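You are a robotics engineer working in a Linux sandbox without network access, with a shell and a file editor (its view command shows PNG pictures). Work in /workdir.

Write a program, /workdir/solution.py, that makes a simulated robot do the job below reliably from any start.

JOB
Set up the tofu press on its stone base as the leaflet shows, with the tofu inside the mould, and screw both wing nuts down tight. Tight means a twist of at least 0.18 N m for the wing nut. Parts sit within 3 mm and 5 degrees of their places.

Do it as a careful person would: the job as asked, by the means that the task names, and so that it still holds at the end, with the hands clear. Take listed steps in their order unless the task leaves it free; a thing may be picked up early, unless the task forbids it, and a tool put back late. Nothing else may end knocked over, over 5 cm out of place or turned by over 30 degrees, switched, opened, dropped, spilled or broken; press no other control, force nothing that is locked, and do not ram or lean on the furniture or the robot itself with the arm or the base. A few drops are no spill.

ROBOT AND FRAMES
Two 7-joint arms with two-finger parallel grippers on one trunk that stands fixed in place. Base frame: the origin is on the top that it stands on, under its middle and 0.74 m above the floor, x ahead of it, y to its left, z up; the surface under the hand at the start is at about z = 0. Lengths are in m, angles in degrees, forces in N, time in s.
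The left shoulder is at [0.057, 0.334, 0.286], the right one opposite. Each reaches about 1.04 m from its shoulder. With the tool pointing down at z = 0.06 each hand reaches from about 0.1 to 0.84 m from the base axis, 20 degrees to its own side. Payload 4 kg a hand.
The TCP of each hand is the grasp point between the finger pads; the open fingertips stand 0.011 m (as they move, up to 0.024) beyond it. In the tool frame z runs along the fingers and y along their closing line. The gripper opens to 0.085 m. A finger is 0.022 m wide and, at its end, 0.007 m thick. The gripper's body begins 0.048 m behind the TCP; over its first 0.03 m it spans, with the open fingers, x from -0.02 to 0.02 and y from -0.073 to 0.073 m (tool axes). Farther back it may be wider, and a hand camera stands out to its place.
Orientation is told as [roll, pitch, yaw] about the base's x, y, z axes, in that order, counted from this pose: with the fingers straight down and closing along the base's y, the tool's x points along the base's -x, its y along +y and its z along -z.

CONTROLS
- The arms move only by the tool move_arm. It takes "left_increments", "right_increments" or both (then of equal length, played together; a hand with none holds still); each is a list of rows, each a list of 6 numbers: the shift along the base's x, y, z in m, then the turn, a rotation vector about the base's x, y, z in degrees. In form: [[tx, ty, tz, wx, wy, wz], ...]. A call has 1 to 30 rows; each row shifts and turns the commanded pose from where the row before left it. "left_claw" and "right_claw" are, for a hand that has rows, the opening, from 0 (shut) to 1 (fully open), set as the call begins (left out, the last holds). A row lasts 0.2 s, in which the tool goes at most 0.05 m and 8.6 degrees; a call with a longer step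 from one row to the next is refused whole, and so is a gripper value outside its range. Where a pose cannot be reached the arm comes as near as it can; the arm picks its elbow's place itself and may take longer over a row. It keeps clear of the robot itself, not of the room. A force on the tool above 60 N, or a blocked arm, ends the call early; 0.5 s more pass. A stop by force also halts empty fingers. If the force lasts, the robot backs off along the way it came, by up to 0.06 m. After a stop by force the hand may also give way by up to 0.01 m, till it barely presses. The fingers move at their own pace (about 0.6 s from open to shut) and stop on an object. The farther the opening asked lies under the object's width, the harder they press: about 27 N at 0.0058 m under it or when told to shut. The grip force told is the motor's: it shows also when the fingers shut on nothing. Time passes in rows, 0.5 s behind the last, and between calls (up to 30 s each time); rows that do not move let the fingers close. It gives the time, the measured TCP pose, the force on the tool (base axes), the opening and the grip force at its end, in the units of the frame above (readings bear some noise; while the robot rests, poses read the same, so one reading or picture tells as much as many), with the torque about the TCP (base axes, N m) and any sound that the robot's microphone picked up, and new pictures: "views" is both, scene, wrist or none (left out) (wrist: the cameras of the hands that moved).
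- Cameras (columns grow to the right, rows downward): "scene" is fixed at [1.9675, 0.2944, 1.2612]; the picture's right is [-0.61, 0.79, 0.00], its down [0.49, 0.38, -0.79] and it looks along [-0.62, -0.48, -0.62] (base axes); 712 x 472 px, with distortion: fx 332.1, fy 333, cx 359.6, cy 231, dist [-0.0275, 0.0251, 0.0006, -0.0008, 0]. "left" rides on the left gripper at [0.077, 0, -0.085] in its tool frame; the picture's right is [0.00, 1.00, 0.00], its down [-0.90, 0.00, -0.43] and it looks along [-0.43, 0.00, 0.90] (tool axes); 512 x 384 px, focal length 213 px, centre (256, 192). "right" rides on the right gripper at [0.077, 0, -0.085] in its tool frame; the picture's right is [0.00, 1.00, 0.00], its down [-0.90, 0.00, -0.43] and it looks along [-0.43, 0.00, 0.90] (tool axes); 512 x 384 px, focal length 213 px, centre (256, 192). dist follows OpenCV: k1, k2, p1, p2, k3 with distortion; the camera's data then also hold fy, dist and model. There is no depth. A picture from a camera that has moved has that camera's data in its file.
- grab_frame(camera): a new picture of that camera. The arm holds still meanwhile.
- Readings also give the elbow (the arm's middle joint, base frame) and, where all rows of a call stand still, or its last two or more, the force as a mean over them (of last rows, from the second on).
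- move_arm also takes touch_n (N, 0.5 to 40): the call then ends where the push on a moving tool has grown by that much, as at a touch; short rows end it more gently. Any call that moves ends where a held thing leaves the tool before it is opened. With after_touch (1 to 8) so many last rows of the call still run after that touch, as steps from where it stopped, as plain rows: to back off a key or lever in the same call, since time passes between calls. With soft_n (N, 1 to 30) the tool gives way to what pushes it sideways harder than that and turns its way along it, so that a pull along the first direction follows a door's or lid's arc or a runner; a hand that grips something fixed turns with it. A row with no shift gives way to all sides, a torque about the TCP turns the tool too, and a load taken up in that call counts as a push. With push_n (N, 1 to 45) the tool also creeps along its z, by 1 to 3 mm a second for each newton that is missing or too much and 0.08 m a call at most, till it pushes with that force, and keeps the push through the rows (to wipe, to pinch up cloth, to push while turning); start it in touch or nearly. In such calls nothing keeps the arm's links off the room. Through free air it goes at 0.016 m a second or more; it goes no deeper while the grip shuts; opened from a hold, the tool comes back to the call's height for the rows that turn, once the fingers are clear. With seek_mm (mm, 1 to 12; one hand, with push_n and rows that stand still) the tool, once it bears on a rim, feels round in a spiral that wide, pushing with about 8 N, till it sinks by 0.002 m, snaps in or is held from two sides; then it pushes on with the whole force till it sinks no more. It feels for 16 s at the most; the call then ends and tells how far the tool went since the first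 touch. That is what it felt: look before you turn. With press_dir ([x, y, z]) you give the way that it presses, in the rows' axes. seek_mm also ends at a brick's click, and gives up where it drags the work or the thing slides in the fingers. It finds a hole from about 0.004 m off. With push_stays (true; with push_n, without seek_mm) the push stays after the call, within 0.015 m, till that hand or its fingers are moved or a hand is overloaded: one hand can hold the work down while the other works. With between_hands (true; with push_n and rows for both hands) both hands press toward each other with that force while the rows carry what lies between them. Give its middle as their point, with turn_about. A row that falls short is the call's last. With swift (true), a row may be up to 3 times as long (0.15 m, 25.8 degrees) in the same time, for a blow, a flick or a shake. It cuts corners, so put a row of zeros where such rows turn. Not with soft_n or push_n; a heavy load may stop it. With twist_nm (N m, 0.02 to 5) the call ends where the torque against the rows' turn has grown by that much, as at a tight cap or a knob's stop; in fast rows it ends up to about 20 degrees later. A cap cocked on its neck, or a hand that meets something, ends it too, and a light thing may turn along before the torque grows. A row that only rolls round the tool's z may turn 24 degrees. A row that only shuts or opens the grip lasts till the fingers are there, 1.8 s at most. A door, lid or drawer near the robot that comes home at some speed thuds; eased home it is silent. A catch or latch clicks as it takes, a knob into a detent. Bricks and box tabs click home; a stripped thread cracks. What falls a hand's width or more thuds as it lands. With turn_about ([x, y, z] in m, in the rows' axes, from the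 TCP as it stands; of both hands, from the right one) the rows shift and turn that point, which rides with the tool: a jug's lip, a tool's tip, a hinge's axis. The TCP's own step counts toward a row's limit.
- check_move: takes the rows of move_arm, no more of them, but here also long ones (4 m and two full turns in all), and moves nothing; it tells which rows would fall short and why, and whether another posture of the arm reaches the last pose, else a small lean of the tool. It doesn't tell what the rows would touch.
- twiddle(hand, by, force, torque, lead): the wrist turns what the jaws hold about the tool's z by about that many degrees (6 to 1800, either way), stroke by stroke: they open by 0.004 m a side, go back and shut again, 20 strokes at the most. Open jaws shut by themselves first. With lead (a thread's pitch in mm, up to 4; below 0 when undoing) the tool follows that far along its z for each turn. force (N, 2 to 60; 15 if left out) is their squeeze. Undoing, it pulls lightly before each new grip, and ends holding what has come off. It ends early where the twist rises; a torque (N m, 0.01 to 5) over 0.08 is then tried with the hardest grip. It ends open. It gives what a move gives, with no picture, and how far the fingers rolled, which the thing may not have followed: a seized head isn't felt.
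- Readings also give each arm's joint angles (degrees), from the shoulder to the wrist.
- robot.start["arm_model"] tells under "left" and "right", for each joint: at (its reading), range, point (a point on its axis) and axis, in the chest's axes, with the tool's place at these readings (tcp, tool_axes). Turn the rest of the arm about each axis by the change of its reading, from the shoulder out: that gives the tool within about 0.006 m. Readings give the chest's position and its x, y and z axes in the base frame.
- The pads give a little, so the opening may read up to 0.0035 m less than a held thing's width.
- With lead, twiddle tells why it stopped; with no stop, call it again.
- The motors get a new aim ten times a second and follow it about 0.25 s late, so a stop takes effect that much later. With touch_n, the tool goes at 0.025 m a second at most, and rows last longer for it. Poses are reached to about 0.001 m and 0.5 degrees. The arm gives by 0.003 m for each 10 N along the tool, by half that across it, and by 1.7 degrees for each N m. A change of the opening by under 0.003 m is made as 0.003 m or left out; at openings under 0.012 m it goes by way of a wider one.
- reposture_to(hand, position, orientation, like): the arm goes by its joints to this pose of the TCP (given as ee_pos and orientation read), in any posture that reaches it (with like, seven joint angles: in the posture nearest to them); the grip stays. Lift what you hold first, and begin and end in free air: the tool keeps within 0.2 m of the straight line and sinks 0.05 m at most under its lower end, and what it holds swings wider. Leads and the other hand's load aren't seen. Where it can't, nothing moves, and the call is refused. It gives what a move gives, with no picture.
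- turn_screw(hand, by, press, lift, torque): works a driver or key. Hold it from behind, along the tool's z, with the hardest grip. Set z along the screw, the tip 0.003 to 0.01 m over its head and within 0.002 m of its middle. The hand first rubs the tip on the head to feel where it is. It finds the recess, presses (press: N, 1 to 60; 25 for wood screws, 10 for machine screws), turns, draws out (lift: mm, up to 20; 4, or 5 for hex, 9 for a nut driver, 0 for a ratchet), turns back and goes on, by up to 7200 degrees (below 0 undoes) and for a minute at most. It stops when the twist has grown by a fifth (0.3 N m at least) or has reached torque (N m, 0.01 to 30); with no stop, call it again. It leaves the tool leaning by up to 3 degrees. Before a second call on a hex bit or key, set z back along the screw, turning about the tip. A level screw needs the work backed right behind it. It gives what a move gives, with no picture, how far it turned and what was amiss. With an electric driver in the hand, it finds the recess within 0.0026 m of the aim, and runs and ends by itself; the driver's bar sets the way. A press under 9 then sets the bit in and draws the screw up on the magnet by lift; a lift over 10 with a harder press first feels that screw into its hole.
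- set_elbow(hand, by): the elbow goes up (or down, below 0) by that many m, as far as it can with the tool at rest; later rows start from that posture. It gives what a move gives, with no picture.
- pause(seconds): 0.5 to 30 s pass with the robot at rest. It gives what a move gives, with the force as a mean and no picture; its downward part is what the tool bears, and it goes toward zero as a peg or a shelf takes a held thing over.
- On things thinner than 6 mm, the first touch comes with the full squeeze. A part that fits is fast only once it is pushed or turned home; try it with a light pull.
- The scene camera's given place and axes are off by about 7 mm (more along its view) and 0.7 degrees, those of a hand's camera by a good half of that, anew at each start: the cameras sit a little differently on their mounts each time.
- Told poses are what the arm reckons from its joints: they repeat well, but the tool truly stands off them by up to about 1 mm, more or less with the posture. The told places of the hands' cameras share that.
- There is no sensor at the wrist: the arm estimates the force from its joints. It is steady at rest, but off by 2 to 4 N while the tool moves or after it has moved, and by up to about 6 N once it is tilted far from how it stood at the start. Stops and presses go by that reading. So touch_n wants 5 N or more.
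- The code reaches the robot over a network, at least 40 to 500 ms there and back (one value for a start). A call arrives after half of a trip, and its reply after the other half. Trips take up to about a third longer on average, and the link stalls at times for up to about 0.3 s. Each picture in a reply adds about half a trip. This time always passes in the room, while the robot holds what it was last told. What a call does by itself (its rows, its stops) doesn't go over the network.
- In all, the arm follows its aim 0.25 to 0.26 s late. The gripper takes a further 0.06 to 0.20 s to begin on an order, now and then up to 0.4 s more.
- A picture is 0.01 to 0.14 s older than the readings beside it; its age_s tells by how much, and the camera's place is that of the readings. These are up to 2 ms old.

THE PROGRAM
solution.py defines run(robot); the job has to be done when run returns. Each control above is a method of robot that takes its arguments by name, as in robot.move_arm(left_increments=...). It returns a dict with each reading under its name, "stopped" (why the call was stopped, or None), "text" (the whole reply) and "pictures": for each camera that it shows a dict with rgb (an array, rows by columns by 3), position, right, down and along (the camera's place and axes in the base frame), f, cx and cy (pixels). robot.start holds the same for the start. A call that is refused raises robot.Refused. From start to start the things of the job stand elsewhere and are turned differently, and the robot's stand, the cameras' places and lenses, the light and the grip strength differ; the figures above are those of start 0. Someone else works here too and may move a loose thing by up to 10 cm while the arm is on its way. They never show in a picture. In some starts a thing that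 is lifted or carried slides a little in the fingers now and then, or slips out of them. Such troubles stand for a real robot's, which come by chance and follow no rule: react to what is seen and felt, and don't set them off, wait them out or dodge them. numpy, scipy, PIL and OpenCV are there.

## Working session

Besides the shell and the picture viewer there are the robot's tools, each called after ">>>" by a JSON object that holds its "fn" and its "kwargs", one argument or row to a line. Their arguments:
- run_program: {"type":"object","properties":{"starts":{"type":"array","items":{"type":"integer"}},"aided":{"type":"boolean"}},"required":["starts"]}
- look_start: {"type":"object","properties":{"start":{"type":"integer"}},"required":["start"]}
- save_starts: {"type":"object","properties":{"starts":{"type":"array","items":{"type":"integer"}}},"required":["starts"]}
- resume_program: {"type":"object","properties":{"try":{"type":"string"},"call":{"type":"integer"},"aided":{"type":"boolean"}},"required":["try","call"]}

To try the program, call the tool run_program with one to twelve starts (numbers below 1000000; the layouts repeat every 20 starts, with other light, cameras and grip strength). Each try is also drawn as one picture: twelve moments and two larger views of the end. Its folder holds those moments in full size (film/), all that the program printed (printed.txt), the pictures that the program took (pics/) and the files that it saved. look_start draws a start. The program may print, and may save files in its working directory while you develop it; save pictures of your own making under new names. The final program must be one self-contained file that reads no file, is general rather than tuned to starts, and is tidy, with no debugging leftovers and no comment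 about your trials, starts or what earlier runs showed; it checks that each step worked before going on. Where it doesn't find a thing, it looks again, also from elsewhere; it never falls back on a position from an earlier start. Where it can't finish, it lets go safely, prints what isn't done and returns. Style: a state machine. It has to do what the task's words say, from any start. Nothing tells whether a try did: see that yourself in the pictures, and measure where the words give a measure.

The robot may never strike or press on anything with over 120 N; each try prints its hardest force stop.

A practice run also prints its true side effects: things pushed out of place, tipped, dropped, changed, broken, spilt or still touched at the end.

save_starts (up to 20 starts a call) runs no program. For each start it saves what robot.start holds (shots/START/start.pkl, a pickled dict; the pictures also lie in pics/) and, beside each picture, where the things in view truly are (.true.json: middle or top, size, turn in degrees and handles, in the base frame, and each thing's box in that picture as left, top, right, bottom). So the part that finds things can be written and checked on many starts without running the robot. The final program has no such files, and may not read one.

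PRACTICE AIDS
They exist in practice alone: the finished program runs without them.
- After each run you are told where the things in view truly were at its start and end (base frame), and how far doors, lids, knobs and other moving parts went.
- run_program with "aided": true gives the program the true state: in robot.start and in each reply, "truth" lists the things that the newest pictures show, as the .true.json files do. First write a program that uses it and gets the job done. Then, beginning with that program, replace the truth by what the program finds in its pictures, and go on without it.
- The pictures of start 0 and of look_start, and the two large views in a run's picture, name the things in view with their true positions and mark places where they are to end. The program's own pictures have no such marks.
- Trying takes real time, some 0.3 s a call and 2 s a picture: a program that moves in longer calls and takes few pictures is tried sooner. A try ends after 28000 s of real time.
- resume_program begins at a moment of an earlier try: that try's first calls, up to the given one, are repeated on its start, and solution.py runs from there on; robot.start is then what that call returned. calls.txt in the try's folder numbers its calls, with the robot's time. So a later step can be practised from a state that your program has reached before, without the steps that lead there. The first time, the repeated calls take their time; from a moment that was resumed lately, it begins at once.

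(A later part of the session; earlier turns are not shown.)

```bash
cd /workdir; cat src/d_search.py src/e_arm.py
```

```text
# ---------------------------------------------------------------- searching pictures for a thing

def edge_directions(picture, blur=0.7):
    """Two maps of a picture's edges, by their doubled angles. The picture's fourth layer masks them."""
    dx, dy = (cv2.Sobel(picture, cv2.CV_32F, *order)[..., :3] / 8 for order in ((1, 0), (0, 1)))
    doubled = np.array([(dy * dy - dx * dx).sum(2), -2 * (dx * dy).sum(2)])
    size = np.hypot(*doubled) + 1e-9
    doubled *= picture[..., 3] / (np.sqrt(size) * (np.sqrt(size) + 0.06))
    return [cv2.GaussianBlur(layer, (0, 0), blur) - 0.7 * cv2.GaussianBlur(layer, (0, 0), 3) for layer in doubled]


class Plan:
    """A view redrawn from above on level planes around a spot, as maps of its edges."""

    def __init__(self, view, spot, half_cells, cell, image):
        self.view, self.spot, self.half_cells, self.cell, self.image = view, spot, half_cells, cell, image
        self.maps = {}

    def picture(self, height):
        to_camera = inverse(self.view.camera)
        corner = np.r_[self.spot - self.half_cells * self.cell, height]
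        lens = np.array([[self.view.focal, 0, self.view.middle[0]], [0, self.view.focal, self.view.middle[1]], Z])
        homography = lens @ np.c_[to_camera[:3, :2] * self.cell, apply(to_camera, corner)]
        return cv2.warpPerspective(self.image, homography, (2 * self.half_cells + 1,) * 2,
                                   flags=cv2.INTER_LINEAR | cv2.WARP_INVERSE_MAP, borderMode=cv2.BORDER_REPLICATE)

    def edges(self, height):
        if height not in self.maps:
            self.maps[height] = edge_directions(self.picture(height))
        return self.maps[height]


def search(views, shape, poses, reach, count=1, known=()):
    """Slides each of the poses by up to reach along x and y. Returns the count that fit the views' edges best."""
    spot = poses[0][:2, 3]
    finest = min(np.linalg.norm(view.camera[:3, 3] - poses[0][:3, 3]) / view.focal for view in views)
    cell = max(0.8 * finest, shape.radius / 55)
    slide = int(reach / cell)
    margin = int((2.2 * shape.radius + 0.02) / cell) if shape.radius < 0.05 else int(1.4 * shape.radius / cell)
    floor = max(apply(place, shape.corners)[:, 2].min() for place in poses)
    plans = [Plan(view, spot, slide + margin, cell, view.masked(known, floor)) for view in views]
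    best = np.full((2 * slide + 1,) * 2, -np.inf, np.float32)
    which = np.zeros(best.shape, int)
    for number, place in enumerate(poses):
        score = sum(slide_score(plan, shape, place, slide) for plan in plans)
        which[score > best] = number
        best = np.maximum(best, score)
    found = []
    for _ in range(count):
        row, column = np.unravel_index(best.argmax(), best.shape)
        found.append(shifted(poses[which[row, column]], np.array([column - slide, row - slide, 0]) * cell))
        cv2.circle(best, (int(column), int(row)), int(0.016 / cell), -1e6, -1)
    return found


def slide_score(plan, shape, place, slide):
    """How well the model's edges lie on the plan's edges, for each shift of up to slide cells."""
    eye = plan.view.camera[:3, 3]
    facing = plan.view.facing_edges(shape, place)
    facing = facing[np.abs(shape.tangents[facing] @ place[2, :3]) < 0.98]
    facing = facing[np.linspace(0, len(facing) - 1, min(len(facing), 120)).astype(int)]
    rays = apply(place, shape.points[facing]) - eye
    tangents = shape.tangents[facing] @ place[:3, :3].T
    angles = 2 * np.arctan2(*(tangents - rays * (tangents[:, 2] / rays[:, 2])[:, None])[:, 1::-1].T)
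    layer = np.clip(plan.cell * (eye[2] - place[2, 3]) / (slide * plan.cell + MM), 4 * MM, 0.05)
    heights = np.round((rays[:, 2] + eye[2]) / layer) * layer
    spots = eye[:2] + rays[:, :2] * ((heights - eye[2]) / rays[:, 2])[:, None]
    corners = np.round((spots - plan.spot) / plan.cell).astype(int) + plan.half_cells - slide
    size = 2 * slide + 1
    score = np.zeros((size, size), np.float32)
    for (column, row), height, angle in zip(corners, heights, angles):
        if 0 <= min(column, row) and max(column, row) <= 2 * (plan.half_cells - slide):
            for layer_map, share in zip(plan.edges(round(height, 4)), (np.cos(angle), np.sin(angle))):
                score = cv2.scaleAdd(layer_map[row:row + size, column:column + size], float(share), score)
    return score / max(len(facing), 1)


def settle(views, thing, known):
    """Tips, turns and lifts a roughly placed thing, in ever smaller steps, to where it fits the views best."""
    for share in (1, 0.5, 0.25):
        middle = pose(thing.centre)
        poses = [twisted(middle, share * np.r_[0, 0, 12 * MM * rise, np.radians((13, 13, 4)) * tips])
                 @ inverse(middle) @ thing.pose for rise, *tips in product((0, -1, 1), repeat=4)]
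        thing.pose = search(views, thing.shape, poses, 0.02, known=known)[0]


def edge_score(view, maps, shape, place, chosen, shifts):
    """How well the chosen edge points of a shape lie on the view's edges, summed up, for each of the shifts."""
    points = apply(place, shape.points[chosen])
    ahead = apply(place, shape.points[chosen] + 0.5 * MM * shape.tangents[chosen])
    angles = 2 * np.arctan2(*(view.project(ahead)[0] - view.project(points)[0]).T[::-1])
    pixels = np.float32(view.project((shifts[:, None] + points).reshape(-1, 3))[0]).reshape(len(shifts), -1, 2)
    return sum(cv2.remap(layer, pixels, None, cv2.INTER_LINEAR) @ share
               for layer, share in zip(maps, (np.cos(angles), np.sin(angles))))


def peaks(scores, count):
    """The flat indices of the highest local maxima in an array."""
    return np.argsort(np.where(scores == maximum_filter(scores, 3), -scores, np.inf), axis=None)[:count]


def likely_shifts(view, things, scene, rises=(0,), count=1):
    """The shifts of a few mm, level or with one of the rises, that bring the things' edges best onto the view's."""
    steps = np.linspace(-7, 7, 21)
    shifts = np.array(list(product(steps, steps, rises))) * MM
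    maps, scores = edge_directions(view.masked(), 1.0), np.zeros(len(shifts))
    for thing in things:
        chosen = view.visible_edges(thing, scene)[::2]
        for first in range(0, len(chosen), 50):
            scores += edge_score(view, maps, thing.shape, thing.pose, chosen[first:first + 50], shifts)
    scores = (scores + 1) / (1 + (shifts ** 2).sum(1) / 0.012 ** 2)
    return shifts[peaks(scores.reshape(len(steps), len(steps), -1), count)]


def align(view, things, scene):
    """Finds how far a view is off, by things whose places the other arm's camera has given."""
    fits = []
    for shift in likely_shifts(view, things, scene, range(-7, 8), 4):
        view.error = np.r_[-shift, 0, 0, 0]
        fit([view], [Body(things, *RIGID)], scene, (5, 4, 3, 3, 2), LOOSE)
        fits.append((sum(support([view], thing, scene) for thing in things), view.error))
    view.error = max(fits, key=lambda option: option[0])[1]


def likely_slides(views, part, hand, scene, count=3):
    """The likeliest poses of a gripped part that may have slid along the pads and tipped about their closing line."""
    pads = hand @ pose(15 * MM * Z)
    xs, zs = np.arange(-8, 8.1), np.arange(-6, 13.1)
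    shifts = np.array([(x, 0, z) for x in xs for z in zs]) * MM @ pads[:3, :3].T
    step = np.degrees(1.4 * MM / part.shape.radius)
    tips = [pads @ pose(rotation=turn(Y, step * steps)) @ inverse(pads) for steps in range(-12, 13)]
    scores = np.zeros((len(tips), len(shifts)))
    for view in views:
        maps = edge_directions(view.masked(), 1.0)
        chosen = view.visible_edges(part, scene)
        chosen = chosen[::1 + len(chosen) // 200]
        for score, tip in zip(scores, tips if len(chosen) else []):
            score += edge_score(view, maps, part.shape, tip @ part.pose, chosen, shifts) / len(chosen)
    best = np.unravel_index(peaks(scores.reshape(len(tips), len(xs), len(zs)), count), scores.shape)
    return [pose(shifts[shift]) @ tips[tip] @ part.pose for tip, shift in zip(*best)]


def find_in_hand(views, part, hand, scene, rounds=4):
    """Fits a gripped part anew. Returns whether it has slid; any slide but a downward one needs clear proof."""
    fits = []
    for place in [part.pose] + likely_slides(views, part, hand, scene):
        part.pose = place
        fit(views, [Body([part], 1.2, (1.5, 3, 2), axes=hand[:3, :3])], scene, (3, 3, 2, 2), RIGID)
        merit = np.mean([support([view], part, scene) for view in views])
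        if fits:
            trust, unslid = min(fits[0][0] / 0.55, 1) ** 2, fits[0][1]
            slide = (apply(part.pose @ inverse(unslid), hand[:3, 3]) - hand[:3, 3]) / MM
            merit -= trust * (0.06 + 0.04 * np.clip(np.linalg.norm(slide) + 1.2 * min(slide[2], 0), 0, 4))
        fits.append((merit, part.pose))
    best = np.argmax([merit for merit, _ in fits])
    note("   slides", np.array([merit for merit, _ in fits])) if best else None
    part.pose = fits[best][1]
    if best and rounds > 1:
        find_in_hand(views, part, hand, scene, rounds - 1)
    return best > 0


# ---------------------------------------------------------------- the arms

class Trouble(Exception):
    """A step did not work as it should."""


class Lost(Trouble):
    """The part has to be searched for."""


class Displaced(Trouble):
    """The press has to be searched for."""


def hand_rotation(yaw, lean=0.0):
    """Fingers down, the hand leaning away from its camera's side by lean degrees."""
    return turn(Z, yaw) @ turn(Y, lean) @ TOOL_DOWN


def split_yaw(rotation):
    """A hand's rotation as its yaw about the upright and the tilt that goes before it."""
    _, _, z, w = Rotation.from_matrix(rotation @ TOOL_DOWN).as_quat()
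    yaw = np.degrees(2 * np.arctan2(z, w))
    return yaw, Rotation.from_matrix(turn(Z, -yaw) @ rotation @ TOOL_DOWN).as_rotvec()


def rows_through(poses):
    twists = [twist_between(a, b) for a, b in zip(poses, poses[1:])]
    return [[*map(float, twist[:3]), *map(float, np.degrees(twist[3:]))] for twist in twists]


class Arm:
    UPPER_ARM, FOREARM, HAND = 0.4208, 0.3143, 0.3095
    ROWS_PER_CALL = 30

    def __init__(self, robot, name):
        self.robot, self.name = robot, name
        self.side = 1 if name == "left" else -1
        self.shoulder = np.array([0.057, 0.334 * self.side, 0.286])
        self.mount = CAMERA
        self.outline_margin = 8 * MM
        self.grey = np.ones(3)
        self.offsets = [np.zeros(3)]
        self.read(robot.start)

    def read(self, reply):
        def value(key):
            return np.array(reply[f"{self.name}_{key}"], float)
        self.told = value("ee_pos")
        rotation = Rotation.from_euler("xyz", value("orientation"), degrees=True).as_matrix() @ TOOL_DOWN
        self.pose = pose(self.told + np.median(self.offsets, axis=0), rotation)
        self.force, self.moment = value("ft_force"), value("moment")
        self.opening = float(np.clip(value("grip_width") / MM, 0, FULL_OPENING))
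        self.squeeze = float(value("grasp_force"))
        swivel, *_, forearm_roll, pitch, hand_roll = value("joint angles")
        self.is_tangled = abs(swivel) > 75 or abs(forearm_roll) > 110 or pitch < 0
        self.joints = value("joint angles")  #DBG
        self.wrist_roll = hand_roll + forearm_roll * np.cos(np.radians(pitch))

    def look(self):
        """Takes a picture. The camera's told place is the steadier reading of where the hand is."""
        view = View(self.robot.grab_frame(camera=self.name)["pictures"][self.name], self)
        self.offsets = self.offsets[-8:] + [view.told[:3, 3] - self.told]
        self.pose = view.told
        return view

    def play(self, rows, opening=None, **options):
        """Runs rows, in as many calls as they need. Returns why they were cut short, or None."""
        if opening is not None:
            options[f"{self.name}_claw"] = float(np.clip(opening / FULL_OPENING, 0, 1))
        for first in range(0, len(rows), self.ROWS_PER_CALL):
            options[f"{self.name}_increments"] = rows[first:first + self.ROWS_PER_CALL]
            reply = self.robot.move_arm(**options)
            self.read(reply)
            if reply["stopped"]:
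                return reply["stopped"]
        return None

    def set_opening(self, opening):
        self.play([[0.0] * 6], opening)

    def mean_squeeze(self):
        readings = []
        for _ in range(3):
            self.play([[0.0] * 6])
            readings.append(self.squeeze)
        return np.mean(readings)

    def cradle(self, width):
        """Shuts lightly on something soft, a little more if need be, and tells the fingers to stay where they are."""
        self.set_opening(width - 6.4)
        self.set_opening(self.opening)
        if self.mean_squeeze() < 1.2:
            self.set_opening(self.opening - 3.1)
            self.set_opening(self.opening)

    def easy_yaw(self, place):
        """The yaw at which the wrist is in the middle of its travel: the camera faces away from the shoulder."""
        return heading(place[:3, 3] - self.shoulder) + 180 * self.side

    def wrist_strain(self, place):
        return wrap(split_yaw(place[:3, :3])[0] - self.easy_yaw(place))

    def route(self, waypoints, stride=0.035, swing=7.0, start=None):
        """Poses a row apart from here through the waypoints, turning the way round that the wrist allows."""
        poses = [self.pose if start is None else start]
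        yaw, tilt = split_yaw(poses[0][:3, :3])
        about = self.easy_yaw(poses[0])
        if gap(poses[0], self.pose)[1] < 5:
            about -= self.side * self.wrist_roll
        yaw = about + wrap(yaw - about)
        for goal in waypoints:
            origin, goal_tilt = poses[-1][:3, 3], split_yaw(goal[:3, :3])[1]
            spin = self.easy_yaw(goal) + self.wrist_strain(goal) - yaw
            if gap(poses[-1], goal)[1] < 20:
                spin = wrap(spin)
            angle = abs(spin) + np.degrees(np.linalg.norm(goal_tilt - tilt))
            count = max(1, int(np.ceil(max(np.linalg.norm(goal[:3, 3] - origin) / stride, angle / swing))))
            for share in np.arange(1, count + 1) / count:
                leaning = Rotation.from_rotvec(tilt + share * (goal_tilt - tilt)).as_matrix()
                poses.append(pose(origin + share * (goal[:3, 3] - origin),
                                  turn(Z, yaw + share * spin) @ leaning @ TOOL_DOWN))
            yaw, tilt = yaw + spin, goal_tilt
        return poses

    def slack(self, place):
        """How many degrees the joints stay short of their ends at a pose of the hand, with the elbow up."""
        axis = place[:3, 2]
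        wrist = place[:3, 3] - self.HAND * axis - self.shoulder
        distance = np.linalg.norm(wrist)
        bend = (distance ** 2 - self.UPPER_ARM ** 2 - self.FOREARM ** 2) / (2 * self.UPPER_ARM * self.FOREARM)
        if abs(bend) >= 1:
            return -90.0
        outward = wrist / distance
        along = (distance ** 2 + self.UPPER_ARM ** 2 - self.FOREARM ** 2) / (2 * distance)
        elbow = along * outward + np.sqrt(self.UPPER_ARM ** 2 - along ** 2) * unit(Z - outward * outward[2])
        forearm = unit(wrist - elbow)
        sideways = unit(forearm - axis * (forearm @ axis))
        hinges = unit(np.cross([elbow, forearm], [forearm, axis]))
        cosines = bend, hinges[0] @ hinges[1], forearm @ axis, sideways @ place[:3, 0]
        bend, flip, pitch, roll = np.degrees(np.arccos(np.clip(cosines, -1, 1)))
        return min(2 * (145 - bend), bend - 10, 120 - flip, 117 - pitch, (165 - roll) / 2)

    def can_reach(self, waypoints):
        rows = rows_through(self.route(waypoints, stride=0.4, swing=60))[:self.ROWS_PER_CALL]
        return "fall short" not in self.robot.check_move(**{f"{self.name}_increments": rows})["text"]

    def go(self, *waypoints, opening=None, stride=0.035, swing=7.0):
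        """Moves through free air, and checks that the hand got there. It makes up once for what is missing."""
        stopped = self.play(rows_through(self.route(waypoints, stride, swing)), opening)
        if ("left the tool" in stopped and len(waypoints) == 1) if stopped else not self.is_at(waypoints[-1]):
            stopped = self.play(rows_through(self.route(waypoints[-1:], stride, swing)))
        if stopped or not self.is_at(waypoints[-1]):
            raise Trouble(f"the {self.name} hand did not reach its goal ({stopped or 'out of reach'})")

    def is_at(self, place):
        distance, angle = gap(self.pose, place)
        return distance < 6 * MM and angle < 3

    def change_posture(self, place, joints):
        angles = Rotation.from_matrix(place[:3, :3] @ TOOL_DOWN).as_euler("xyz", degrees=True)
        self.read(self.robot.reposture_to(hand=self.name, position=place[:3, 3].tolist(), orientation=angles.tolist(),
                                          like=joints))

    def feel(self, goal, touch=6.0, stride=0.004):
        """Moves slowly toward goal. Returns whether it met something on the way."""
        return self.play(rows_through(self.route([goal], stride, 3.0)), touch_n=touch) is not None

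    def turn_about_z(self, degrees, twist, about=(0, 0)):
        """Turns about an upright that stands so far beside the TCP. Returns whether that twist (N m) came up."""
        axis = pose(self.pose[:3, 3] + (about[0], about[1], 0))
        angles = np.linspace(0, degrees, int(abs(degrees) / 3) + 2)
        poses = [axis @ flat_pose(0, 0, 0, angle) @ inverse(axis) @ self.pose for angle in angles]
        return self.play(rows_through(poses), twist_nm=twist) is not None


def viewing_pose(target, yaw, slant, distance, roll=0, above=0):
    """The hand's pose whose camera sees target, above its axis by so many degrees, from slant degrees off upright."""
    sight = hand_rotation(yaw, CAMERA_TILT - slant) @ CAMERA[:3, :3] @ turn(Z, roll)
    return pose(target - distance * sight[:, 2], sight @ turn(X, -above)) @ inverse(CAMERA)
```

```bash
cd /workdir; cat src/c_vision.py src/b_models.py; cat dev/t7.py dev/t3.py dev/off.py dev/res.py
```

```text
# ---------------------------------------------------------------- pictures and the edges in them

class View:
    """A picture from a hand's camera. error is the small twist by which the hand stood off its told pose."""

    def __init__(self, picture, arm):
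        self.arm = arm
        self.hand_shape = hand_model(round(arm.opening))
        self.image = cv2.GaussianBlur(np.float32(picture["rgb"]) / 110, (0, 0), 0.6)
        self.focal = picture["f"]
        self.middle = np.array([picture["cx"], picture["cy"]]) - 0.5
        axes = Rotation.from_matrix(np.c_[picture["right"], picture["down"], picture["along"]]).as_matrix()
        self.told = pose(picture["position"], axes) @ inverse(CAMERA)
        self.error = np.zeros(6)

    @property
    def hand(self):
        return twisted(self.told, self.error)

    @property
    def camera(self):
        return self.hand @ self.arm.mount

    def project(self, points):
        local = apply(inverse(self.camera), points)
        local[:, 2] = np.maximum(local[:, 2], MM)
        return local[:, :2] / local[:, 2:] * self.focal + self.middle, local

    def sample(self, pixels, interpolation=cv2.INTER_LINEAR):
        flat = np.float32(pixels).reshape(len(pixels), -1, 2)
        colours = cv2.remap(self.image, flat, None, interpolation, borderMode=cv2.BORDER_REPLICATE)
        return colours.reshape(*pixels.shape[:-1], 3)

    def in_sight(self, points, others):
        """Which points lie in the picture, hidden neither by the hand nor by the other things."""
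        pixels, local = self.project(points)
        height, width = self.image.shape[:2]
        seen = (local[:, 2] > 0.02) & (pixels > 3).all(1) & (pixels < (width - 4, height - 4)).all(1)
        eye = self.camera[:3, 3]
        covers = [(self.hand_shape.solids[2:], self.hand, self.arm.outline_margin)]
        for solids, place, margin in covers + [(other.shape.solids, other.pose, -0.3 * MM) for other in others]:
            back = inverse(place)
            seen[seen] = ~blocked(solids, apply(back, eye), apply(back, points[seen]), margin)
        return seen

    def brass(self):
        """A copy of the view that shows nothing but how much each pixel looks like brass."""
        view = copy(self)
        red, green, blue = cv2.split(np.log(np.float32(self.image / self.arm.grey) + 0.05))
        view.image = cv2.merge([np.clip(brassiness(red - green, green - blue), 0.1, 0.4)] * 3)
        return view

    def masked(self, things=(), floor=0.0):
        """The picture with a fourth layer: 0 where the hand shows, or what stands up above floor; 1 elsewhere."""
        mask = np.pad(np.ones(np.array(self.image.shape[:2]) - 2, np.float32), 1)
        pieces = [apply(self.hand, solid.corners) for solid in self.hand_shape.solids[2:]]
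        pieces += [apply(thing.pose, solid.corners) for thing in things for solid in thing.shape.solids]
        for corners in pieces:
            pixels, local = self.project(corners)
            if local[:, 2].max() > 0.02 and corners[:, 2].max() > floor + 14 * MM:
                cv2.fillConvexPoly(mask, cv2.convexHull(np.int32(pixels.clip(-9000, 9000))), 0)
        return np.dstack([np.sqrt(self.image + 0.05), cv2.erode(mask, np.ones((4, 4)))])

    def facing_edges(self, shape, place):
        """Indices of the model's edge points that face the camera and that it does not hide itself."""
        eye = apply(inverse(place), self.camera[:3, 3])
        a, b = (((eye - shape.points) * face).sum(1) > 0 for face in (shape.face_a, shape.face_b))
        facing = np.flatnonzero(np.where(shape.rounded, a != b, a | b))
        return facing[~blocked(shape.solids, eye, shape.points[facing], -0.1 * MM)]

    def visible_edges(self, thing, scene):
        facing = self.facing_edges(thing.shape, thing.pose)
        others = [other for other in scene if other is not thing]
        return facing[self.in_sight(apply(thing.pose, thing.shape.points[facing]), others)]

    def track(self, thing, chosen, reach):
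        """Looks for the picture's edge up to reach pixels to either side of the chosen model points."""
        points = apply(thing.pose, thing.shape.points[chosen])
        pixels, local = self.project(points)
        along = unit(self.project(points + 0.1 * MM * thing.shape.tangents[chosen] @ thing.pose[:3, :3].T)[0] - pixels)
        across = along[:, ::-1] * (-1, 1)
        steps = np.arange(-reach - 1, reach + 1.01, 0.5)
        grid = (pixels[:, None, None] + steps[:, None, None] * across[:, None, None]
                + np.arange(-1.5, 2)[:, None] * along[:, None, None])
        patch = self.sample(grid, cv2.INTER_CUBIC)
        profile = patch.mean(2)
        slope = np.linalg.norm(profile[:, 2:] - profile[:, :-2], axis=2)
        before, here, after = slope[:, :-2], slope[:, 1:-1], slope[:, 2:]
        steps = steps[2:-2]
        lengthwise = np.linalg.norm(patch[:, 2:-2, -1] - patch[:, 2:-2, 0], axis=2) / 3
        strength = (here > before) * (here >= after) * np.maximum(here - 1.5 * lengthwise, 0)
        merit = np.sqrt(strength) * np.exp(-(steps / reach) ** 2)
        best = np.arange(len(points)), merit.argmax(1)
        bend = np.minimum(before[best] - 2 * here[best] + after[best], -1e-6)
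        offset = steps[best[1]] + np.clip((before[best] - after[best]) / bend, -1, 1) / 4
        gradient = np.c_[across, -(across * local[:, :2]).sum(1) / local[:, 2]] * self.focal / local[:, 2:]
        return Edges(points, pixels, along, offset, strength[best], gradient @ self.camera[:3, :3].T)


Edges = namedtuple("Edges", "points pixels along offset strength gradient")


def crowded(tracks):
    """Per track, the edge points that have a parallel neighbour too near to be told apart from it."""
    pixels, along = np.vstack([edges.pixels for edges in tracks]), np.vstack([edges.along for edges in tracks])
    a, b = cKDTree(pixels).query_pairs(4.5, output_type="ndarray").T
    apart = np.abs(((pixels[b] - pixels[a]) * along[a, ::-1] * (-1, 1)).sum(1))
    close = (np.abs((along[a] * along[b]).sum(1)) > 0.95) & (apart > 0.5) & (apart < 2.6)
    marked = np.zeros(len(pixels), bool)
    marked[a[close]] = marked[b[close]] = True
    return np.split(marked, np.cumsum([len(edges.pixels) for edges in tracks])[:-1])


def support(views, thing, scene):
    """The share of a thing's visible edges that the pictures bear out. It is low if little of it can be seen."""
    hits, facing = [], 0
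    for view in views:
        facing += len(view.facing_edges(thing.shape, thing.pose))
        chosen = view.visible_edges(thing, scene)
        if len(chosen):
            edges = view.track(thing, chosen, 3)
            hits += list(np.clip(edges.strength / 0.08, 0, 1) * np.exp(-edges.offset ** 4))
    return sum(hits) / max(len(hits), 0.5 * facing / len(views), 1)


def brassiness(redness, yellowness):
    return yellowness - 1.5 * redness


def tint(views, thing, scene):
    """A thing's redness, yellowness and brightness at points all over it, against the grey of the stone."""
    colours = [np.zeros((0, 3))]
    for view in views:
        points = apply(thing.pose, thing.shape.core)
        points = points[view.in_sight(points, [other for other in scene if other is not thing])]
        if len(points):
            colours.append(view.sample(view.project(points)[0]) / view.arm.grey)
    red, green, blue = np.vstack(colours).T + 0.01
    return np.log(red / green), np.log(green / blue), green


# ---------------------------------------------------------------- fitting models to edges

# How far (mm, degrees) a view may stand off its told pose in a fit. A rigid view stays as it is.
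RIGID, FIRM, LOOSE = (0.01, 0.001), (0.3, 0.03), (2.5, 0.5)


class Body:
    """Things that move as one in a fit. The first is expected at a pose, give or take mm and degrees in axes."""

    def __init__(self, things, mm, degrees, expected=None, axes=np.eye(3)):
        self.things = things
        self.expected = things[0].pose if expected is None else expected
        self.stiffness = stiffness(mm, degrees, axes)

    def move(self, twist):
        origin = pose(self.things[0].pose[:3, 3])
        change = twisted(origin, twist) @ inverse(origin)
        for thing in self.things:
            thing.pose = change @ thing.pose


def stiffness(mm, degrees, axes=np.eye(3)):
    spread = np.r_[np.ones(3) * mm * MM, np.radians(np.ones(3) * degrees)]
    turned = np.kron(np.eye(2), axes)
    return turned @ np.diag(spread ** -2) @ turned.T


def fit(views, bodies, scene, reaches=(4, 3, 3, 2, 2), view_play=FIRM, calibrate=None):
    """Moves the bodies, the views' errors and, to calibrate it, an arm's camera mount till models and edges agree."""
    unknowns = [*bodies, *views, calibrate]
    slot = {id(unknown): np.arange(6) + 6 * number for number, unknown in enumerate(unknowns)}
    members = [(body, thing) for body in bodies for thing in body.things]
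    for round_, reach in enumerate(reaches):
        if round_ in (0, len(reaches) // 2):
            chosen = {(view, thing): view.visible_edges(thing, scene) for view in views for _, thing in members}
        normal, pull = np.zeros((6 * len(unknowns),) * 2), np.zeros(6 * len(unknowns))

        def hold(unknown, spring, stretch):
            normal[np.ix_(slot[id(unknown)], slot[id(unknown)])] += spring
            pull[slot[id(unknown)]] += spring @ stretch

        for view, play in zip(views, np.broadcast_to(view_play, (len(views), 2))):
            shown = [(body, thing) for body, thing in members if len(chosen[view, thing])]
            tracks = [view.track(thing, chosen[view, thing], reach) for _, thing in shown]
            for (body, _), edges, unclear in zip(shown, tracks, crowded(tracks) if tracks else []):
                weight = (np.minimum(edges.strength / 0.25, 1) ** 2 * np.where(unclear, 0.1, 1)
                          / (1 + (edges.offset / (0.35 * reach)) ** 2) ** 2)
                about = [np.c_[edges.gradient, np.cross(edges.points - origin[:3, 3], edges.gradient)]
                         for origin in (body.things[0].pose, view.hand, view.camera)]
                to_hand = np.kron(np.eye(2), view.hand[:3, :3]) * (view.arm is calibrate)
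                jacobian = np.c_[about[0], -about[1], -about[2] @ to_hand]
                columns = np.r_[slot[id(body)], slot[id(view)], slot[id(calibrate)]]
                normal[np.ix_(columns, columns)] += jacobian.T @ (jacobian * weight[:, None])
                pull[columns] += jacobian.T @ (weight * edges.offset)
            hold(view, stiffness(*play), -view.error * (tuple(play) != RIGID))
        for body in bodies:
            hold(body, body.stiffness, twist_between(body.things[0].pose, body.expected))
        hold(calibrate, stiffness(5, 0.5), twist_between(calibrate.mount if calibrate else CAMERA, CAMERA))
        step = np.linalg.solve(normal, pull)
        for body in bodies:
            body.move(step[slot[id(body)]])
        for view in views:
            view.error = view.error + step[slot[id(view)]]
        if calibrate:
            calibrate.mount = twisted(calibrate.mount, step[slot[id(calibrate)]])


# ---------------------------------------------------------------- the things of the job
# Each model has its origin under its middle, x along its length and z up as it is used.

SIGNS = (-1, 1)
STUD_X, STUD_TOP, SHOULDER, BAR_TOP = 104, 153, 121, 135
RECESS_FLOOR, PLATE_TOP, SLAT_TOP = 22, 8, 16
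TRAY_FLOOR, TRAY_RIM = 5, 13
NUT_SPAN, NUT_ROLL, NUT_PITCH = 43.8, 18, 122
WING = [(7, 3), (14.5, 5.8), (21.8, 13.5), (21.6, 19.5), (19, 23), (12.5, 22), (7, 12.5)]


def model_base():
    solids = [box(span(250), span(150), (0, RECESS_FLOOR))]
    for end in SIGNS:
        solids += [box((85.5 * end, 125 * end), span(150), (RECESS_FLOOR, 28)),
                   cylinder(20, (28, 29.5), STUD_X * end),
                   cylinder(14, (28, SHOULDER), STUD_X * end),
                   cylinder(8, (SHOULDER, STUD_TOP), STUD_X * end)]
        solids += [box((8.5 * end, 85.5 * end), (57.5 * side, 75 * side), (RECESS_FLOOR, 28)) for side in SIGNS]
    return Shape(solids, spacing=4)


def model_drain():
    solids = [box(span(168), span(112), (0, PLATE_TOP))]
    solids += [box(span(79), (40 * side, 53.7 * side), (PLATE_TOP, 28)) for side in SIGNS]
    solids += [box((75.2 * end, 83 * end), span(84), (PLATE_TOP, 20)) for end in SIGNS]
    solids += [box(span(11, 14.5 * slat), span(56), (PLATE_TOP, SLAT_TOP)) for slat in range(-3, 4)]
    return Shape(solids, spacing=4)


def model_lapped_board(length, slot, whole, slotted):
    """A mould board: whole and slotted are the heights of its plain and its slotted half."""
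    solids = [box(span(length), span(10), whole), box(span(2 * slot[0]), span(10), slotted)]
    return Shape(solids + [box((slot[1] * end, length / 2 * end), span(10), slotted) for end in SIGNS])


@cache
def model_tofu(width=52):
    return Shape([box(span(93.4), span(width - 0.6), (0, 35.5))])


def model_nut():
    hub = Solid([(*point, z) for diameter, z in ((17.6, 0), (15.5, 13)) for point in circle(diameter)])
    wings = [plate([(x * side, z) for x, z in WING], span(3)) for side in SIGNS]
    return Shape([hub] + wings, holes=[(8.4, 0, 13, 1), (8.4, 0, 0, -1)], spacing=1.5)


def model_tray():
    solids = [box(span(260), span(320), (0, TRAY_FLOOR))]
    for side in SIGNS:
        solids += [box((122 * side, 130 * side), span(320), (TRAY_FLOOR, TRAY_RIM)),
                   box(span(244), (152 * side, 160 * side), (TRAY_FLOOR, TRAY_RIM))]
    return Shape(solids, spacing=6, outline=box(span(260), span(320), (0, TRAY_RIM)))


def model_leaflet():
    profile = ((-97, 0), (-91, 0), (58, 265), (52, 265))
    return Shape([Solid([(x, y, z) for x in span(420) for y, z in profile])], spacing=8)


MODELS = {
    "base": model_base,
    "drain board": model_drain,
    "tofu": model_tofu,
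    "long board": lambda: model_lapped_board(148, (49.2, 60.8), (0, 30), (30, 60)),
    "short board": lambda: model_lapped_board(106, (28.3, 39.7), (30.5, 60), (0, 30.5)),
    "pressing board": lambda: Shape([box(span(97), span(55), (0, 10)), cylinder(15, (10, 37))]),
    "block": lambda: Shape([cylinder(42, (0, 36))], holes=[(17, 0, 36, 1), (17, 0, 0, -1)]),
    "crossbar": lambda: Shape([box(span(236), span(28), (0, 14))],
                              holes=[(9.2, STUD_X * end, z, up) for end in SIGNS for z, up in ((14, 1), (0, -1))]),
    "wing nut": model_nut,
    "tray": model_tray,
    "leaflet": model_leaflet,
    "rack": lambda: Shape([box(span(64), span(28), (0, 12))], spacing=6),
    "trestle": lambda: Shape([box(span(12), span(48), (0, 8))], spacing=6),
    "surroundings": lambda: Shape([box(span(900), span(400), (0, 80))], spacing=30),
}


@cache
def model(kind):
    return MODELS[kind]()


class Thing:
    def __init__(self, kind, place=None, shape=None):
        self.kind = kind
        self.shape = shape or model(kind)
        self.pose = place
        self.failed_grips = []

    @property
    def centre(self):
        return apply(self.pose, self.shape.centre)


# ---------------------------------------------------------------- the hand, in its tool frame

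FULL_OPENING = 85
TOOL_DOWN = np.diag([-1.0, 1.0, -1.0])
CAMERA_TILT = 25.47
CAMERA = pose((0.077, 0, -0.085), turn(Y, -CAMERA_TILT) @ turn(Z, 90))


def finger_reach(opening):
    """How far the fingertips stand beyond the TCP (mm): they swing forward on their links as they close."""
    return np.sqrt(57.5 ** 2 - (opening / 2 - 5.5) ** 2) - 33


@cache
def hand_model(opening):
    """Camera, wrist, palm, links and fingers at an opening in whole mm."""
    tip, half = finger_reach(opening), opening / 2
    swing = (tip - 11) / 13.5
    profiles = [(22, [(half, tip), (half + 7, tip), (half + 7, tip - 38), (half, tip - 38)]),
                (14, [(half + 4, tip - 3), (half + 11, tip - 6), (half + 14, tip - 40), (half + 4, tip - 40)]),
                (39, [(half + 2, tip - 41), (half + 9, tip - 38), (half + 14, tip - 44), (20, -82), (8, -78)]),
                (27, [(half + 8, tip - 44), (half + 30, tip - 46), (69 - 7 * swing, 24 * swing - 88), (31, -90)])]
    solids = [box((30, 105), span(56), (-135, -72)),
              Solid([(*point, z) for point in circle(120, sides=8) for z in (-150, -370)]),
              box(span(76), span(84), (-150, -76)),
              box(span(32), span(84), (-78, -50))]
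    solids += [Solid([(x, y * side, z) for x in span(width) for y, z in profile])
               for width, profile in profiles for side in SIGNS]
    return Shape(solids, spacing=6)
import sys,re,copy; runs=sys.argv[1:]; sys.argv=['x',runs[0]]; __name__='x'
exec(open('/workdir/dev/show.py').read())
def brass(self):
    view = copy.copy(self)
    red, green, blue = cv2.split(np.log(np.float32(self.image / self.arm.grey) + 0.05))
    view.image = cv2.merge([np.clip(2.5 * green - 1.5 * red - blue, 0.1, 0.4)] * 3)
    return view
for run in runs:
    d=sorted(glob.glob(f'/workdir/runs/{run}'))[-1]; open_run(d); S=pickle.load(open(d+'/snap.pkl','rb')); out=[]
    for l in open(d+'/notes.txt',errors='ignore'):
        m=re.match(r" *(\d+) (get_bearings|look_around) ",l)
        if not m: continue
        ks=[k for k in sorted(P) if k>int(m[1])][:3]; V=[view(k)[0] for k in ks]; h=V[0].arm.name; side=1 if h=='left' else -1
        s=S[min(k for k in S if k>=max(ks[-1],50))]
        for v in V: v.arm.grey=s['arms'][int(h=='left')][1]
        b=Bench()
        for k,L in s['bench'].items(): setattr(b,k.replace('keep_out','stands'),[Thing(*t) for t in L if t[0]!='wing nut' or k=='press'])
        T=[np.array(t['centre']) for v in V for t in v.truth or [] if t['name']=='wing nut' and t['centre'][1]*side>0 and t['centre'][2]<.05]
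        if not T: continue
        o=[]
        for W in ([brass(v) for v in V],):
            C=[Thing('wing nut',p) for p in search(W,model('wing nut'),rest_poses('wing nut',(.46,.27*side),.003),.27,4,b.things)]
            rank=[i for i,c in enumerate(C) if np.linalg.norm(c.centre-T[0])<.012]
            F=b.weigh(V,C,False); sh=lambda t:(lambda r,y,_:'(%d %d)'%(100*np.mean(y-1.5*r>.15),100*np.mean(y-1.5*r>.3)))(*tint(V,t,b.things))
            o.append('r%s '%(rank[:1] or ['-'])[0]+','.join('%.2f%s%s'%(f[0],sh(f[1]),'' if np.linalg.norm(f[1].centre-T[0])<.012 else 'X%d,%d'%tuple(f[1].centre[:2]*100)) for f in F))
        out.append(' / '.join(o))
    print(run,' | '.join(out),flush=True)
exec(open('/workdir/dev/off.py').read())
S=snapshot('037_start64'); rng=np.random.default_rng(int(sys.argv[1]))
for trial in range(int(sys.argv[2])):
    j=restore(S[808]); nut=j.bench.loose[0]
    side=rng.choice([-1,1]); spot=(rng.uniform(.16,.30), side*rng.uniform(.16,.46))
    if trial==0: spot=nut.centre[:2]
    else: nut.pose=resting('wing nut',turn(Z,rng.uniform(0,360))@RESTS['wing nut'][0],spot,j.bench.ground(spot))
    if not j.bench.is_free(nut.shape,shifted(nut.pose,2*MM*Z),0.5,nut): continue
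    j.bench.make_room(nut); out=[np.int32(nut.centre[:2]*1000).tolist()]; t=time.time()
    for k in range(8):
        j.next_part(); QUIET[0]+=1; st=j.plan(); QUIET[0]-=1
        if st.__name__=='pick':
            out.append([(m.arm.name[0],m.purpose,m.grip.cost) for m in j.moves])
            if j.moves[0].purpose!=PUT_DOWN: break
            nut.pose=j.goal; j.shifts+=1; continue
        try: a,b=j.arm.shove(nut)
        except Trouble as e: out.append('FAIL'); break
        d=unit(b[:3,3]-a[:3,3])*.028; nut.pose=shifted(nut.pose,d); out.append((int(heading(d)),int(np.degrees(np.arccos(-a[2,2]))+.5))); j.shifts+=1
    print(out,'%.0fs'%(time.time()-t))
# offline harness: job=snapshot(run, call) with a kinematic fake robot (no vision)
exec(open('/workdir/dev/lib.py').read())
import builtins
QUIET=[0]
def note(*a):
    if not QUIET[0]: print(*a)
def record(*a): pass
class Fake:
    class Refused(Exception): pass
    def __init__(s): s.start=pickle.load(open('/workdir/shots/0/start.pkl','rb'))
    def check_move(s,**k): return {'text':''}
def fake_go(self,*w,opening=None,**k):
    self.pose=w[-1]; self.wrist_roll=-self.side*self.wrist_strain(self.pose)
    if opening is not None: self.opening=opening
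Arm.go=fake_go
def snapshot(run,call=None):
    run=sorted(glob.glob(f'/workdir/runs/{run}'))[-1]; S=pickle.load(open(run+'/snap.pkl','rb'))
    if call is None: return S
    n=max(k for k in S if k<=call); return restore(S[n])
def restore(s):
    j=Job(Fake()); j.todo=list(s['todo']); j.arm=j.arms[s['arm']]; j.uncalibrated=[]
    for k,L in s['bench'].items(): setattr(j.bench,k,[Thing(*t) for t in L])
    for t in j.bench.things: j.bench.make_room(t)
    for a in j.arms: a.go(a.parking,opening=85); a.is_tangled=False
    return j
def choose(j):
    j.next_part(); QUIET[0]+=1; j.plan(); QUIET[0]-=1
    return j.moves
def hover(j):
    m=j.moves[-1]; j.moves=[m]; j.arm=m.arm; a=m.arm; a.load=j.part; a.hold=inverse(m.grip.hand); a.opening=m.grip.width
    a.go(j.hand_for(FITS[j.part.kind].gates[0]+24)); j.part.pose=a.pose@a.hold; a.partner.go(a.partner.parking,opening=85); return a
# res.py RUN CALL : embeds the job's knowledge at that call (a next_part moment) into solution.py for resume_program
import sys,glob,pickle,base64
run=sorted(glob.glob(f'/workdir/runs/{sys.argv[1]}*'))[-1]; S=pickle.load(open(run+'/snap.pkl','rb'))
if len(sys.argv)<3: print({k:v['todo'][:1] for k,v in S.items()}); sys.exit()
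n=int(sys.argv[2]); s=open('/workdir/solution.py').read()
s=s.replace("os.path.exists('/workdir/resume.pkl') and ","").replace("_pickle.load(open('/workdir/resume.pkl', 'rb'))","_pickle.loads(%r)"%pickle.dumps((n,S[n])))
open('/workdir/solution.py','w').write(s); print(run,n,S[n]['todo'])
```

```bash
cd /workdir; cat dev/show.py; cat dev/dbg.py; cat n; cat X; cat d
```

```text
# usage: show.py run call [call...] -> overlay of the recorded things on pictures (or plain picture)
exec(open('/workdir/dev/lib.py').read())
import os
run=sys.argv[1]; run=run if os.path.isdir(run) else sorted(glob.glob(f'/workdir/runs/{run}*'))[-1]
def open_run(run):
    global P,R,FILES
    P,R=pickle.load(open(run+'/log.pkl','rb')); R={r['n']:r for r in R}
    FILES=dict(zip(P,sorted(glob.glob(run+'/pics/*[tf]t.png')+glob.glob(run+'/pics/*_right.png'),key=lambda f:int(os.path.basename(f).split('_')[0]))[-len(P):]))
open_run(run)
def view(n):
    h,p,t,s=P[n]; p=dict(p,rgb=cv2.imread(FILES[n])[:,:,::-1]) if 'rgb' not in p else p; a=FakeArm(h); a.opening=min(85,s[h+'_grip_width']*1000); a.outline_margin=1.5*MM; a.grey=np.ones(3); v=View(p,a); v.rgb=p['rgb']; v.truth=t; v.state=s; things=[]
    ms=[r['mount'] for r in R.values() if r['hand']==h]
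    if ms: a.mount=ms[-1]
    if n in R:
        a.mount=R[n]['mount']; v.error=R[n]['error']; things=[Thing(k,T) for k,T in R[n]['things'] if k!='hand']
    return v,things
if __name__=='__main__' and len(sys.argv)>2:
    ims=[]; sc=float(os.environ.get('S',2)); crop=os.environ.get('C')
    for a in sys.argv[2:]:
        plain=a.endswith('p'); n=int(a.rstrip('p')); n=min(P,key=lambda k:abs(k-n))
        v,things=view(n); im=draw(v,[] if plain else things,scale=sc,crop=False)
        if crop:
            x0,y0,x1,y1=[int(int(c)*sc) for c in crop.split(',')]; im=im[y0:y1,x0:x1].copy()
        cv2.putText(im,str(n),(5,20),0,0.7,(0,0,255),2); ims.append(im)
    cv2.imwrite('/workdir/v/s.png',tile(ims,2100))


import pickle as _pickle, time as _time
np.set_printoptions(precision=2, suppress=True, linewidth=200)
import os, copy as _copy
_LOG, _OUT, _ROBOT, _JOB, _SNAP = [], [], [], [], {}
def _snap():
    j = _JOB[0]; b = j.bench
    _SNAP[_ROBOT[0].n] = _copy.deepcopy(dict(todo=j.todo, arm=j.arms.index(j.arm), arms=[(a.mount, a.grey, a.offsets) for a in j.arms],
        bench={k: [(t.kind, t.pose) for t in getattr(b, k)] for k in ('furnishings', 'loose', 'press', 'stands')}))
def _restore(j, spy):
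    n, s = _pickle.load(open('/workdir/resume.pkl', 'rb')); spy.n = n
    j.todo = s['todo']; j.arm = j.arms[s['arm']]; j.uncalibrated = []
    for a, (a.mount, a.grey, a.offsets) in zip(j.arms, s['arms']): a.outline_margin = 1.5 * MM
    for k, L in s['bench'].items(): setattr(j.bench, k.replace('keep_out','stands'), [Thing(*t) for t in L if t[0] != 'surroundings'])
    for t in j.bench.things: j.bench.make_room(t)
def note(*a):
    if a[0] == 'next_part' and _JOB[0].placed is None: _snap()
    with open('notes.txt', 'a') as f: f.write('%4d ' % _ROBOT[0].n + ' '.join('%.2f' % x if isinstance(x, float) else str(x) for x in a).replace('np.float64','') + '\n')
def record(view, things):
    _LOG.append(dict(n=view.n, hand=view.arm.name, camera=view.camera, told=view.told, error=view.error, mount=view.arm.mount, things=[(t.kind, t.pose.copy()) for t in things]))
_NAMES={'stone press base':'base','drain board':'drain board','block of tofu':'tofu','pressing board':'pressing board','round pressure block':'block','press crossbar':'crossbar','long mould board':'long board','short mould board':'short board','wing nut':'wing nut'}
def TRUTH(view, part):
    T = [t for t in (_ROBOT[0].pics[view.n][2] or []) if _NAMES.get(t['name']) == part.kind]
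    if not T: return ''
    t = min(T, key=lambda t: np.linalg.norm(t['centre'] - part.centre))
    return 'T%s/%d' % (np.int32(np.round((t['centre'] - part.centre) * 1000)), t['tilt'])
class _Spy:
    def __init__(s, robot):
        s.r = robot; s.Refused = robot.Refused; s.start = robot.start; s.n = 0; s.pics = {}; s.last = robot.start
    def __getattr__(s, name):
        def call(**k):
            s.n += 1
            o = getattr(s.r, name)(**k)
            if name == 'grab_frame':
                s.pics[s.n] = (k['camera'], {a: b for a, b in o['pictures'][k['camera']].items() if a != 'rgb'}, o.get('truth'), {a: b for a, b in s.last.items() if a not in ('pictures', 'text', 'arm_model', 'truth')})
            elif name == 'check_move':
                if 'short' in o['text']: note('   check:', o['text'][:200])
            else:
                s.last = o
                if o['stopped'] and 'as much as was asked' not in o['stopped']: note('   stop:', o['stopped'])
                for line in o['text'].split('\n'):
                    if 'sound' in line or 'heard' in line: note('   SOUND', line)
            return o
        return call
_init = View.__init__
def _view_init(self, picture, arm):
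    _init(self, picture, arm); self.n = _ROBOT[0].n
View.__init__ = _view_init
_print = print
def print(*a):
    note('PRINT', *a); _print(_ROBOT[0].n, *a)
_run = run
def run(robot):
    spy = _Spy(robot); _ROBOT[:] = [spy]; t0 = _time.process_time()
    try:
        _JOB.append(Job(spy))
        if os.path.exists('/workdir/resume.pkl') and robot.start['time'] > 1:
            _restore(_JOB[0], spy)
        _JOB[0].run()
    finally:
        note('cpu', _time.process_time() - t0, 'MB', __import__('resource').getrusage(0).ru_maxrss / 1e3)
        _pickle.dump((spy.pics, _LOG), open('log.pkl', 'wb')); _pickle.dump(_SNAP, open('snap.pkl', 'wb'))
#!/bin/bash
# ./n run [from to] [grep -v pattern]: compact notes
d=$(ls -d /workdir/runs/$1* | tail -1)
awk -v a=${2:-0} -v b=${3:-99999} '$1+0>=a && $1+0<=b' $d/notes.txt | sed -E "s/ +/ /g; s/\[ /[/g; s/ \]/]/g; s/\['//; s/'\]//" | grep -Ev "${4:-^$}" | cut -c1-170
next_part|carry|release|inspect |plan [a-z]|pick [a-z]|examine [a-z]|recover|screw|try_again|lower 
#!/bin/bash
# ./d SEED 'kind','kind' : dbg build that drops those parts once
cd /workdir; (echo; echo "DROP_SEED=$1; DROP_KINDS=[$2]"; cat dev/drop.py) > /tmp/drop_.py; ./build.sh dbg /tmp/drop_.py
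```

```bash
cd /workdir; ./n 048_start60 215 330 "$(cat X)|stroke|slides|twists|watch|check" | cut -c1-200 | head -70
```

```text
 222 INSPECT long board 0.67 [-0.38 0.75 0.59] [0.35 0.1 -0.18] T[0 1 1]/0
 228 examine 0.74 [489.03 330.01 34.27] [0. 0.02 1.] T[0 0 1]/0
 228 plan [('left', 'fit', 0, 73, [459, 25, 28])]
 235 pick 0.86 [0.27 0.25 -0.16] 10.10 40.90 [0.2 0. 1.6] T[0 1 1]/0
 237 stop: stopped in row 4 (left hand): the held thing left the tool; the commanded pose is now the measured one
 238 PRINT long board: it slipped out of the fingers
 240 look_nearby long board
 249 stray 0.01 0.61 [484.15 333.1 41.77] [0.21 0.23 0.95] T[5 -2 -7]/0
 249 stray 0.01 0.61 [484.15 333.1 41.77] [0.21 0.23 0.95] T[5 -2 -7]/0
 249 stray 0.01 0.61 [484.15 333.1 41.77] [0.21 0.23 0.95] T[5 -2 -7]/0
 249 stray 0.01 0.61 [484.15 333.1 41.77] [0.21 0.23 0.95] T[5 -2 -7]/0
 249 stray 0.01 0.61 [484.15 333.1 41.77] [0.21 0.23 0.95] T[5 -2 -7]/0
 249 stray 0.03 0.62 [630.14 369.83 39.49] [-0.19 -0.29 0.94] T[-141 -39 -4]/0
 249 stray 0.03 0.62 [630.14 369.83 39.49] [-0.19 -0.29 0.94] T[-141 -39 -4]/0
 249 stray 0.03 0.62 [630.14 369.83 39.49] [-0.19 -0.29 0.94] T[-141 -39 -4]/0
 249 stray 0.03 0.62 [630.14 369.83 39.49] [-0.19 -0.29 0.94] T[-141 -39 -4]/0
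 249 stray 0.03 0.69 [630.25 366.78 39.35] [-0.27 0.29 -0.92] T[-141 -36 -4]/0
 249 stray 0.05 0.69 [630.25 366.78 39.35] [-0.27 0.29 -0.92] T[-141 -36 -4]/0
 249 stray 0.05 0.69 [630.25 366.78 39.35] [-0.27 0.29 -0.92] T[-141 -36 -4]/0
 249 stray 0.05 0.69 [630.25 366.78 39.35] [-0.27 0.29 -0.92] T[-141 -36 -4]/0
 249 stray 0.05 0.69 [630.25 366.78 39.35] [-0.27 0.29 -0.92] T[-141 -36 -4]/0
 249 stray 0.05 0.69 [630.25 366.78 39.35] [-0.27 0.29 -0.92] T[-141 -36 -4]/0
 249 stray 0.07 0.69 [630.25 366.78 39.35] [-0.27 0.29 -0.92] T[-141 -36 -4]/0
 249 stray 0.07 0.69 [630.25 366.78 39.35] [-0.27 0.29 -0.92] T[-141 -36 -4]/0
 249 stray 0.07 0.69 [630.25 366.78 39.35] [-0.27 0.29 -0.92] T[-141 -36 -4]/0
 249 stray 0.07 0.69 [630.25 366.78 39.35] [-0.27 0.29 -0.92] T[-141 -36 -4]/0
 249 stray 0.07 0.69 [630.25 366.78 39.35] [-0.27 0.29 -0.92] T[-141 -36 -4]/0
 249 stray 0.10 0.69 [630.25 366.78 39.35] [-0.27 0.29 -0.92] T[-141 -36 -4]/0
 249 stray 0.10 0.69 [630.25 366.78 39.35] [-0.27 0.29 -0.92] T[-141 -36 -4]/0
 249 stray 0.10 0.69 [630.25 366.78 39.35] [-0.27 0.29 -0.92] T[-141 -36 -4]/0
 249 stray 0.10 0.69 [630.25 366.78 39.35] [-0.27 0.29 -0.92] T[-141 -36 -4]/0
 249 stray 0.10 0.69 [630.25 366.78 39.35] [-0.27 0.29 -0.92] T[-141 -36 -4]/0
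 249 stray 0.12 0.69 [630.25 366.78 39.35] [-0.27 0.29 -0.92] T[-141 -36 -4]/0
 249 stray 0.12 0.69 [630.25 366.78 39.35] [-0.27 0.29 -0.92] T[-141 -36 -4]/0
 249 stray 0.12 0.69 [630.25 366.78 39.35] [-0.27 0.29 -0.92] T[-141 -36 -4]/0
 249 stray 0.12 0.69 [630.25 366.78 39.35] [-0.27 0.29 -0.92] T[-141 -36 -4]/0
 249 stray 0.12 0.69 [630.25 366.78 39.35] [-0.27 0.29 -0.92] T[-141 -36 -4]/0
 255 examine 0.26 [664.98 333.31 40.31] [-0.26 0.31 -0.91] T[-176 -2 -5]/0
 255 PRINT long board: it is not where it was seen
 255 look_nearby long board
 264 stray 0.01 0.12 [457.95 25.65 58.88] [0.01 -0.01 1.] T[26 64 1]/0
 264 stray 0.01 0.43 [501.73 331.01 39.36] [-0.01 0.77 0.63] T[-13 0 -4]/0
 264 stray 0.01 0.43 [501.73 331.01 39.36] [-0.01 0.77 0.63] T[-13 0 -4]/0
 264 stray 0.01 0.43 [501.73 331.01 39.36] [-0.01 0.77 0.63] T[-13 0 -4]/0
 264 stray 0.01 0.43 [501.73 331.01 39.36] [-0.01 0.77 0.63] T[-13 0 -4]/0
 264 stray 0.03 0.48 [674.49 330.03 32.43] [0.29 -0.02 0.96] T[-185 1 3]/0
 264 stray 0.03 0.48 [674.49 330.03 32.43] [0.29 -0.02 0.96] T[-185 1 3]/0
 264 stray 0.03 0.48 [674.49 330.03 32.43] [0.29 -0.02 0.96] T[-185 1 3]/0
 264 stray 0.03 0.48 [674.49 330.03 32.43] [0.29 -0.02 0.96] T[-185 1 3]/0
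 264 stray 0.03 0.55 [685.19 301.03 36.35] [0.2 -0.02 -0.98] T[-196 30 -1]/0
 264 stray 0.05 0.55 [685.19 301.03 36.35] [0.2 -0.02 -0.98] T[-196 30 -1]/0
 264 stray 0.05 0.55 [685.19 301.03 36.35] [0.2 -0.02 -0.98] T[-196 30 -1]/0
 264 stray 0.05 0.55 [685.19 301.03 36.35] [0.2 -0.02 -0.98] T[-196 30 -1]/0
 264 stray 0.05 0.55 [685.19 301.03 36.35] [0.2 -0.02 -0.98] T[-196 30 -1]/0
 264 stray 0.05 0.55 [685.19 301.03 36.35] [0.2 -0.02 -0.98] T[-196 30 -1]/0
 264 stray 0.07 0.55 [685.19 301.03 36.35] [0.2 -0.02 -0.98] T[-196 30 -1]/0
 264 stray 0.07 0.55 [685.19 301.03 36.35] [0.2 -0.02 -0.98] T[-196 30 -1]/0
 264 stray 0.07 0.55 [685.19 301.03 36.35] [0.2 -0.02 -0.98] T[-196 30 -1]/0
 264 stray 0.07 0.55 [685.19 301.03 36.35] [0.2 -0.02 -0.98] T[-196 30 -1]/0
 264 stray 0.07 0.55 [685.19 301.03 36.35] [0.2 -0.02 -0.98] T[-196 30 -1]/0
 264 stray 0.10 0.55 [685.19 301.03 36.35] [0.2 -0.02 -0.98] T[-196 30 -1]/0
 264 stray 0.10 0.55 [685.19 301.03 36.35] [0.2 -0.02 -0.98] T[-196 30 -1]/0
 264 stray 0.10 0.55 [685.19 301.03 36.35] [0.2 -0.02 -0.98] T[-196 30 -1]/0
 264 stray 0.10 0.55 [685.19 301.03 36.35] [0.2 -0.02 -0.98] T[-196 30 -1]/0
 264 stray 0.10 0.55 [685.19 301.03 36.35] [0.2 -0.02 -0.98] T[-196 30 -1]/0
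 264 stray 0.12 0.55 [685.19 301.03 36.35] [0.2 -0.02 -0.98] T[-196 30 -1]/0
 264 stray 0.12 0.55 [685.19 301.03 36.35] [0.2 -0.02 -0.98] T[-196 30 -1]/0
 264 stray 0.12 0.55 [685.19 301.03 36.35] [0.2 -0.02 -0.98] T[-196 30 -1]/0
 264 stray 0.12 0.55 [685.19 301.03 36.35] [0.2 -0.02 -0.98] T[-196 30 -1]/0
 264 stray 0.12 0.56 [678.11 295.79 176.29] [0.42 -0.02 -0.91] T[-189 35 -141]/0
```

```bash
cd /workdir; S=1.35 python dev/show.py 048_start60 243 246 249
```

```text
(no output)
```

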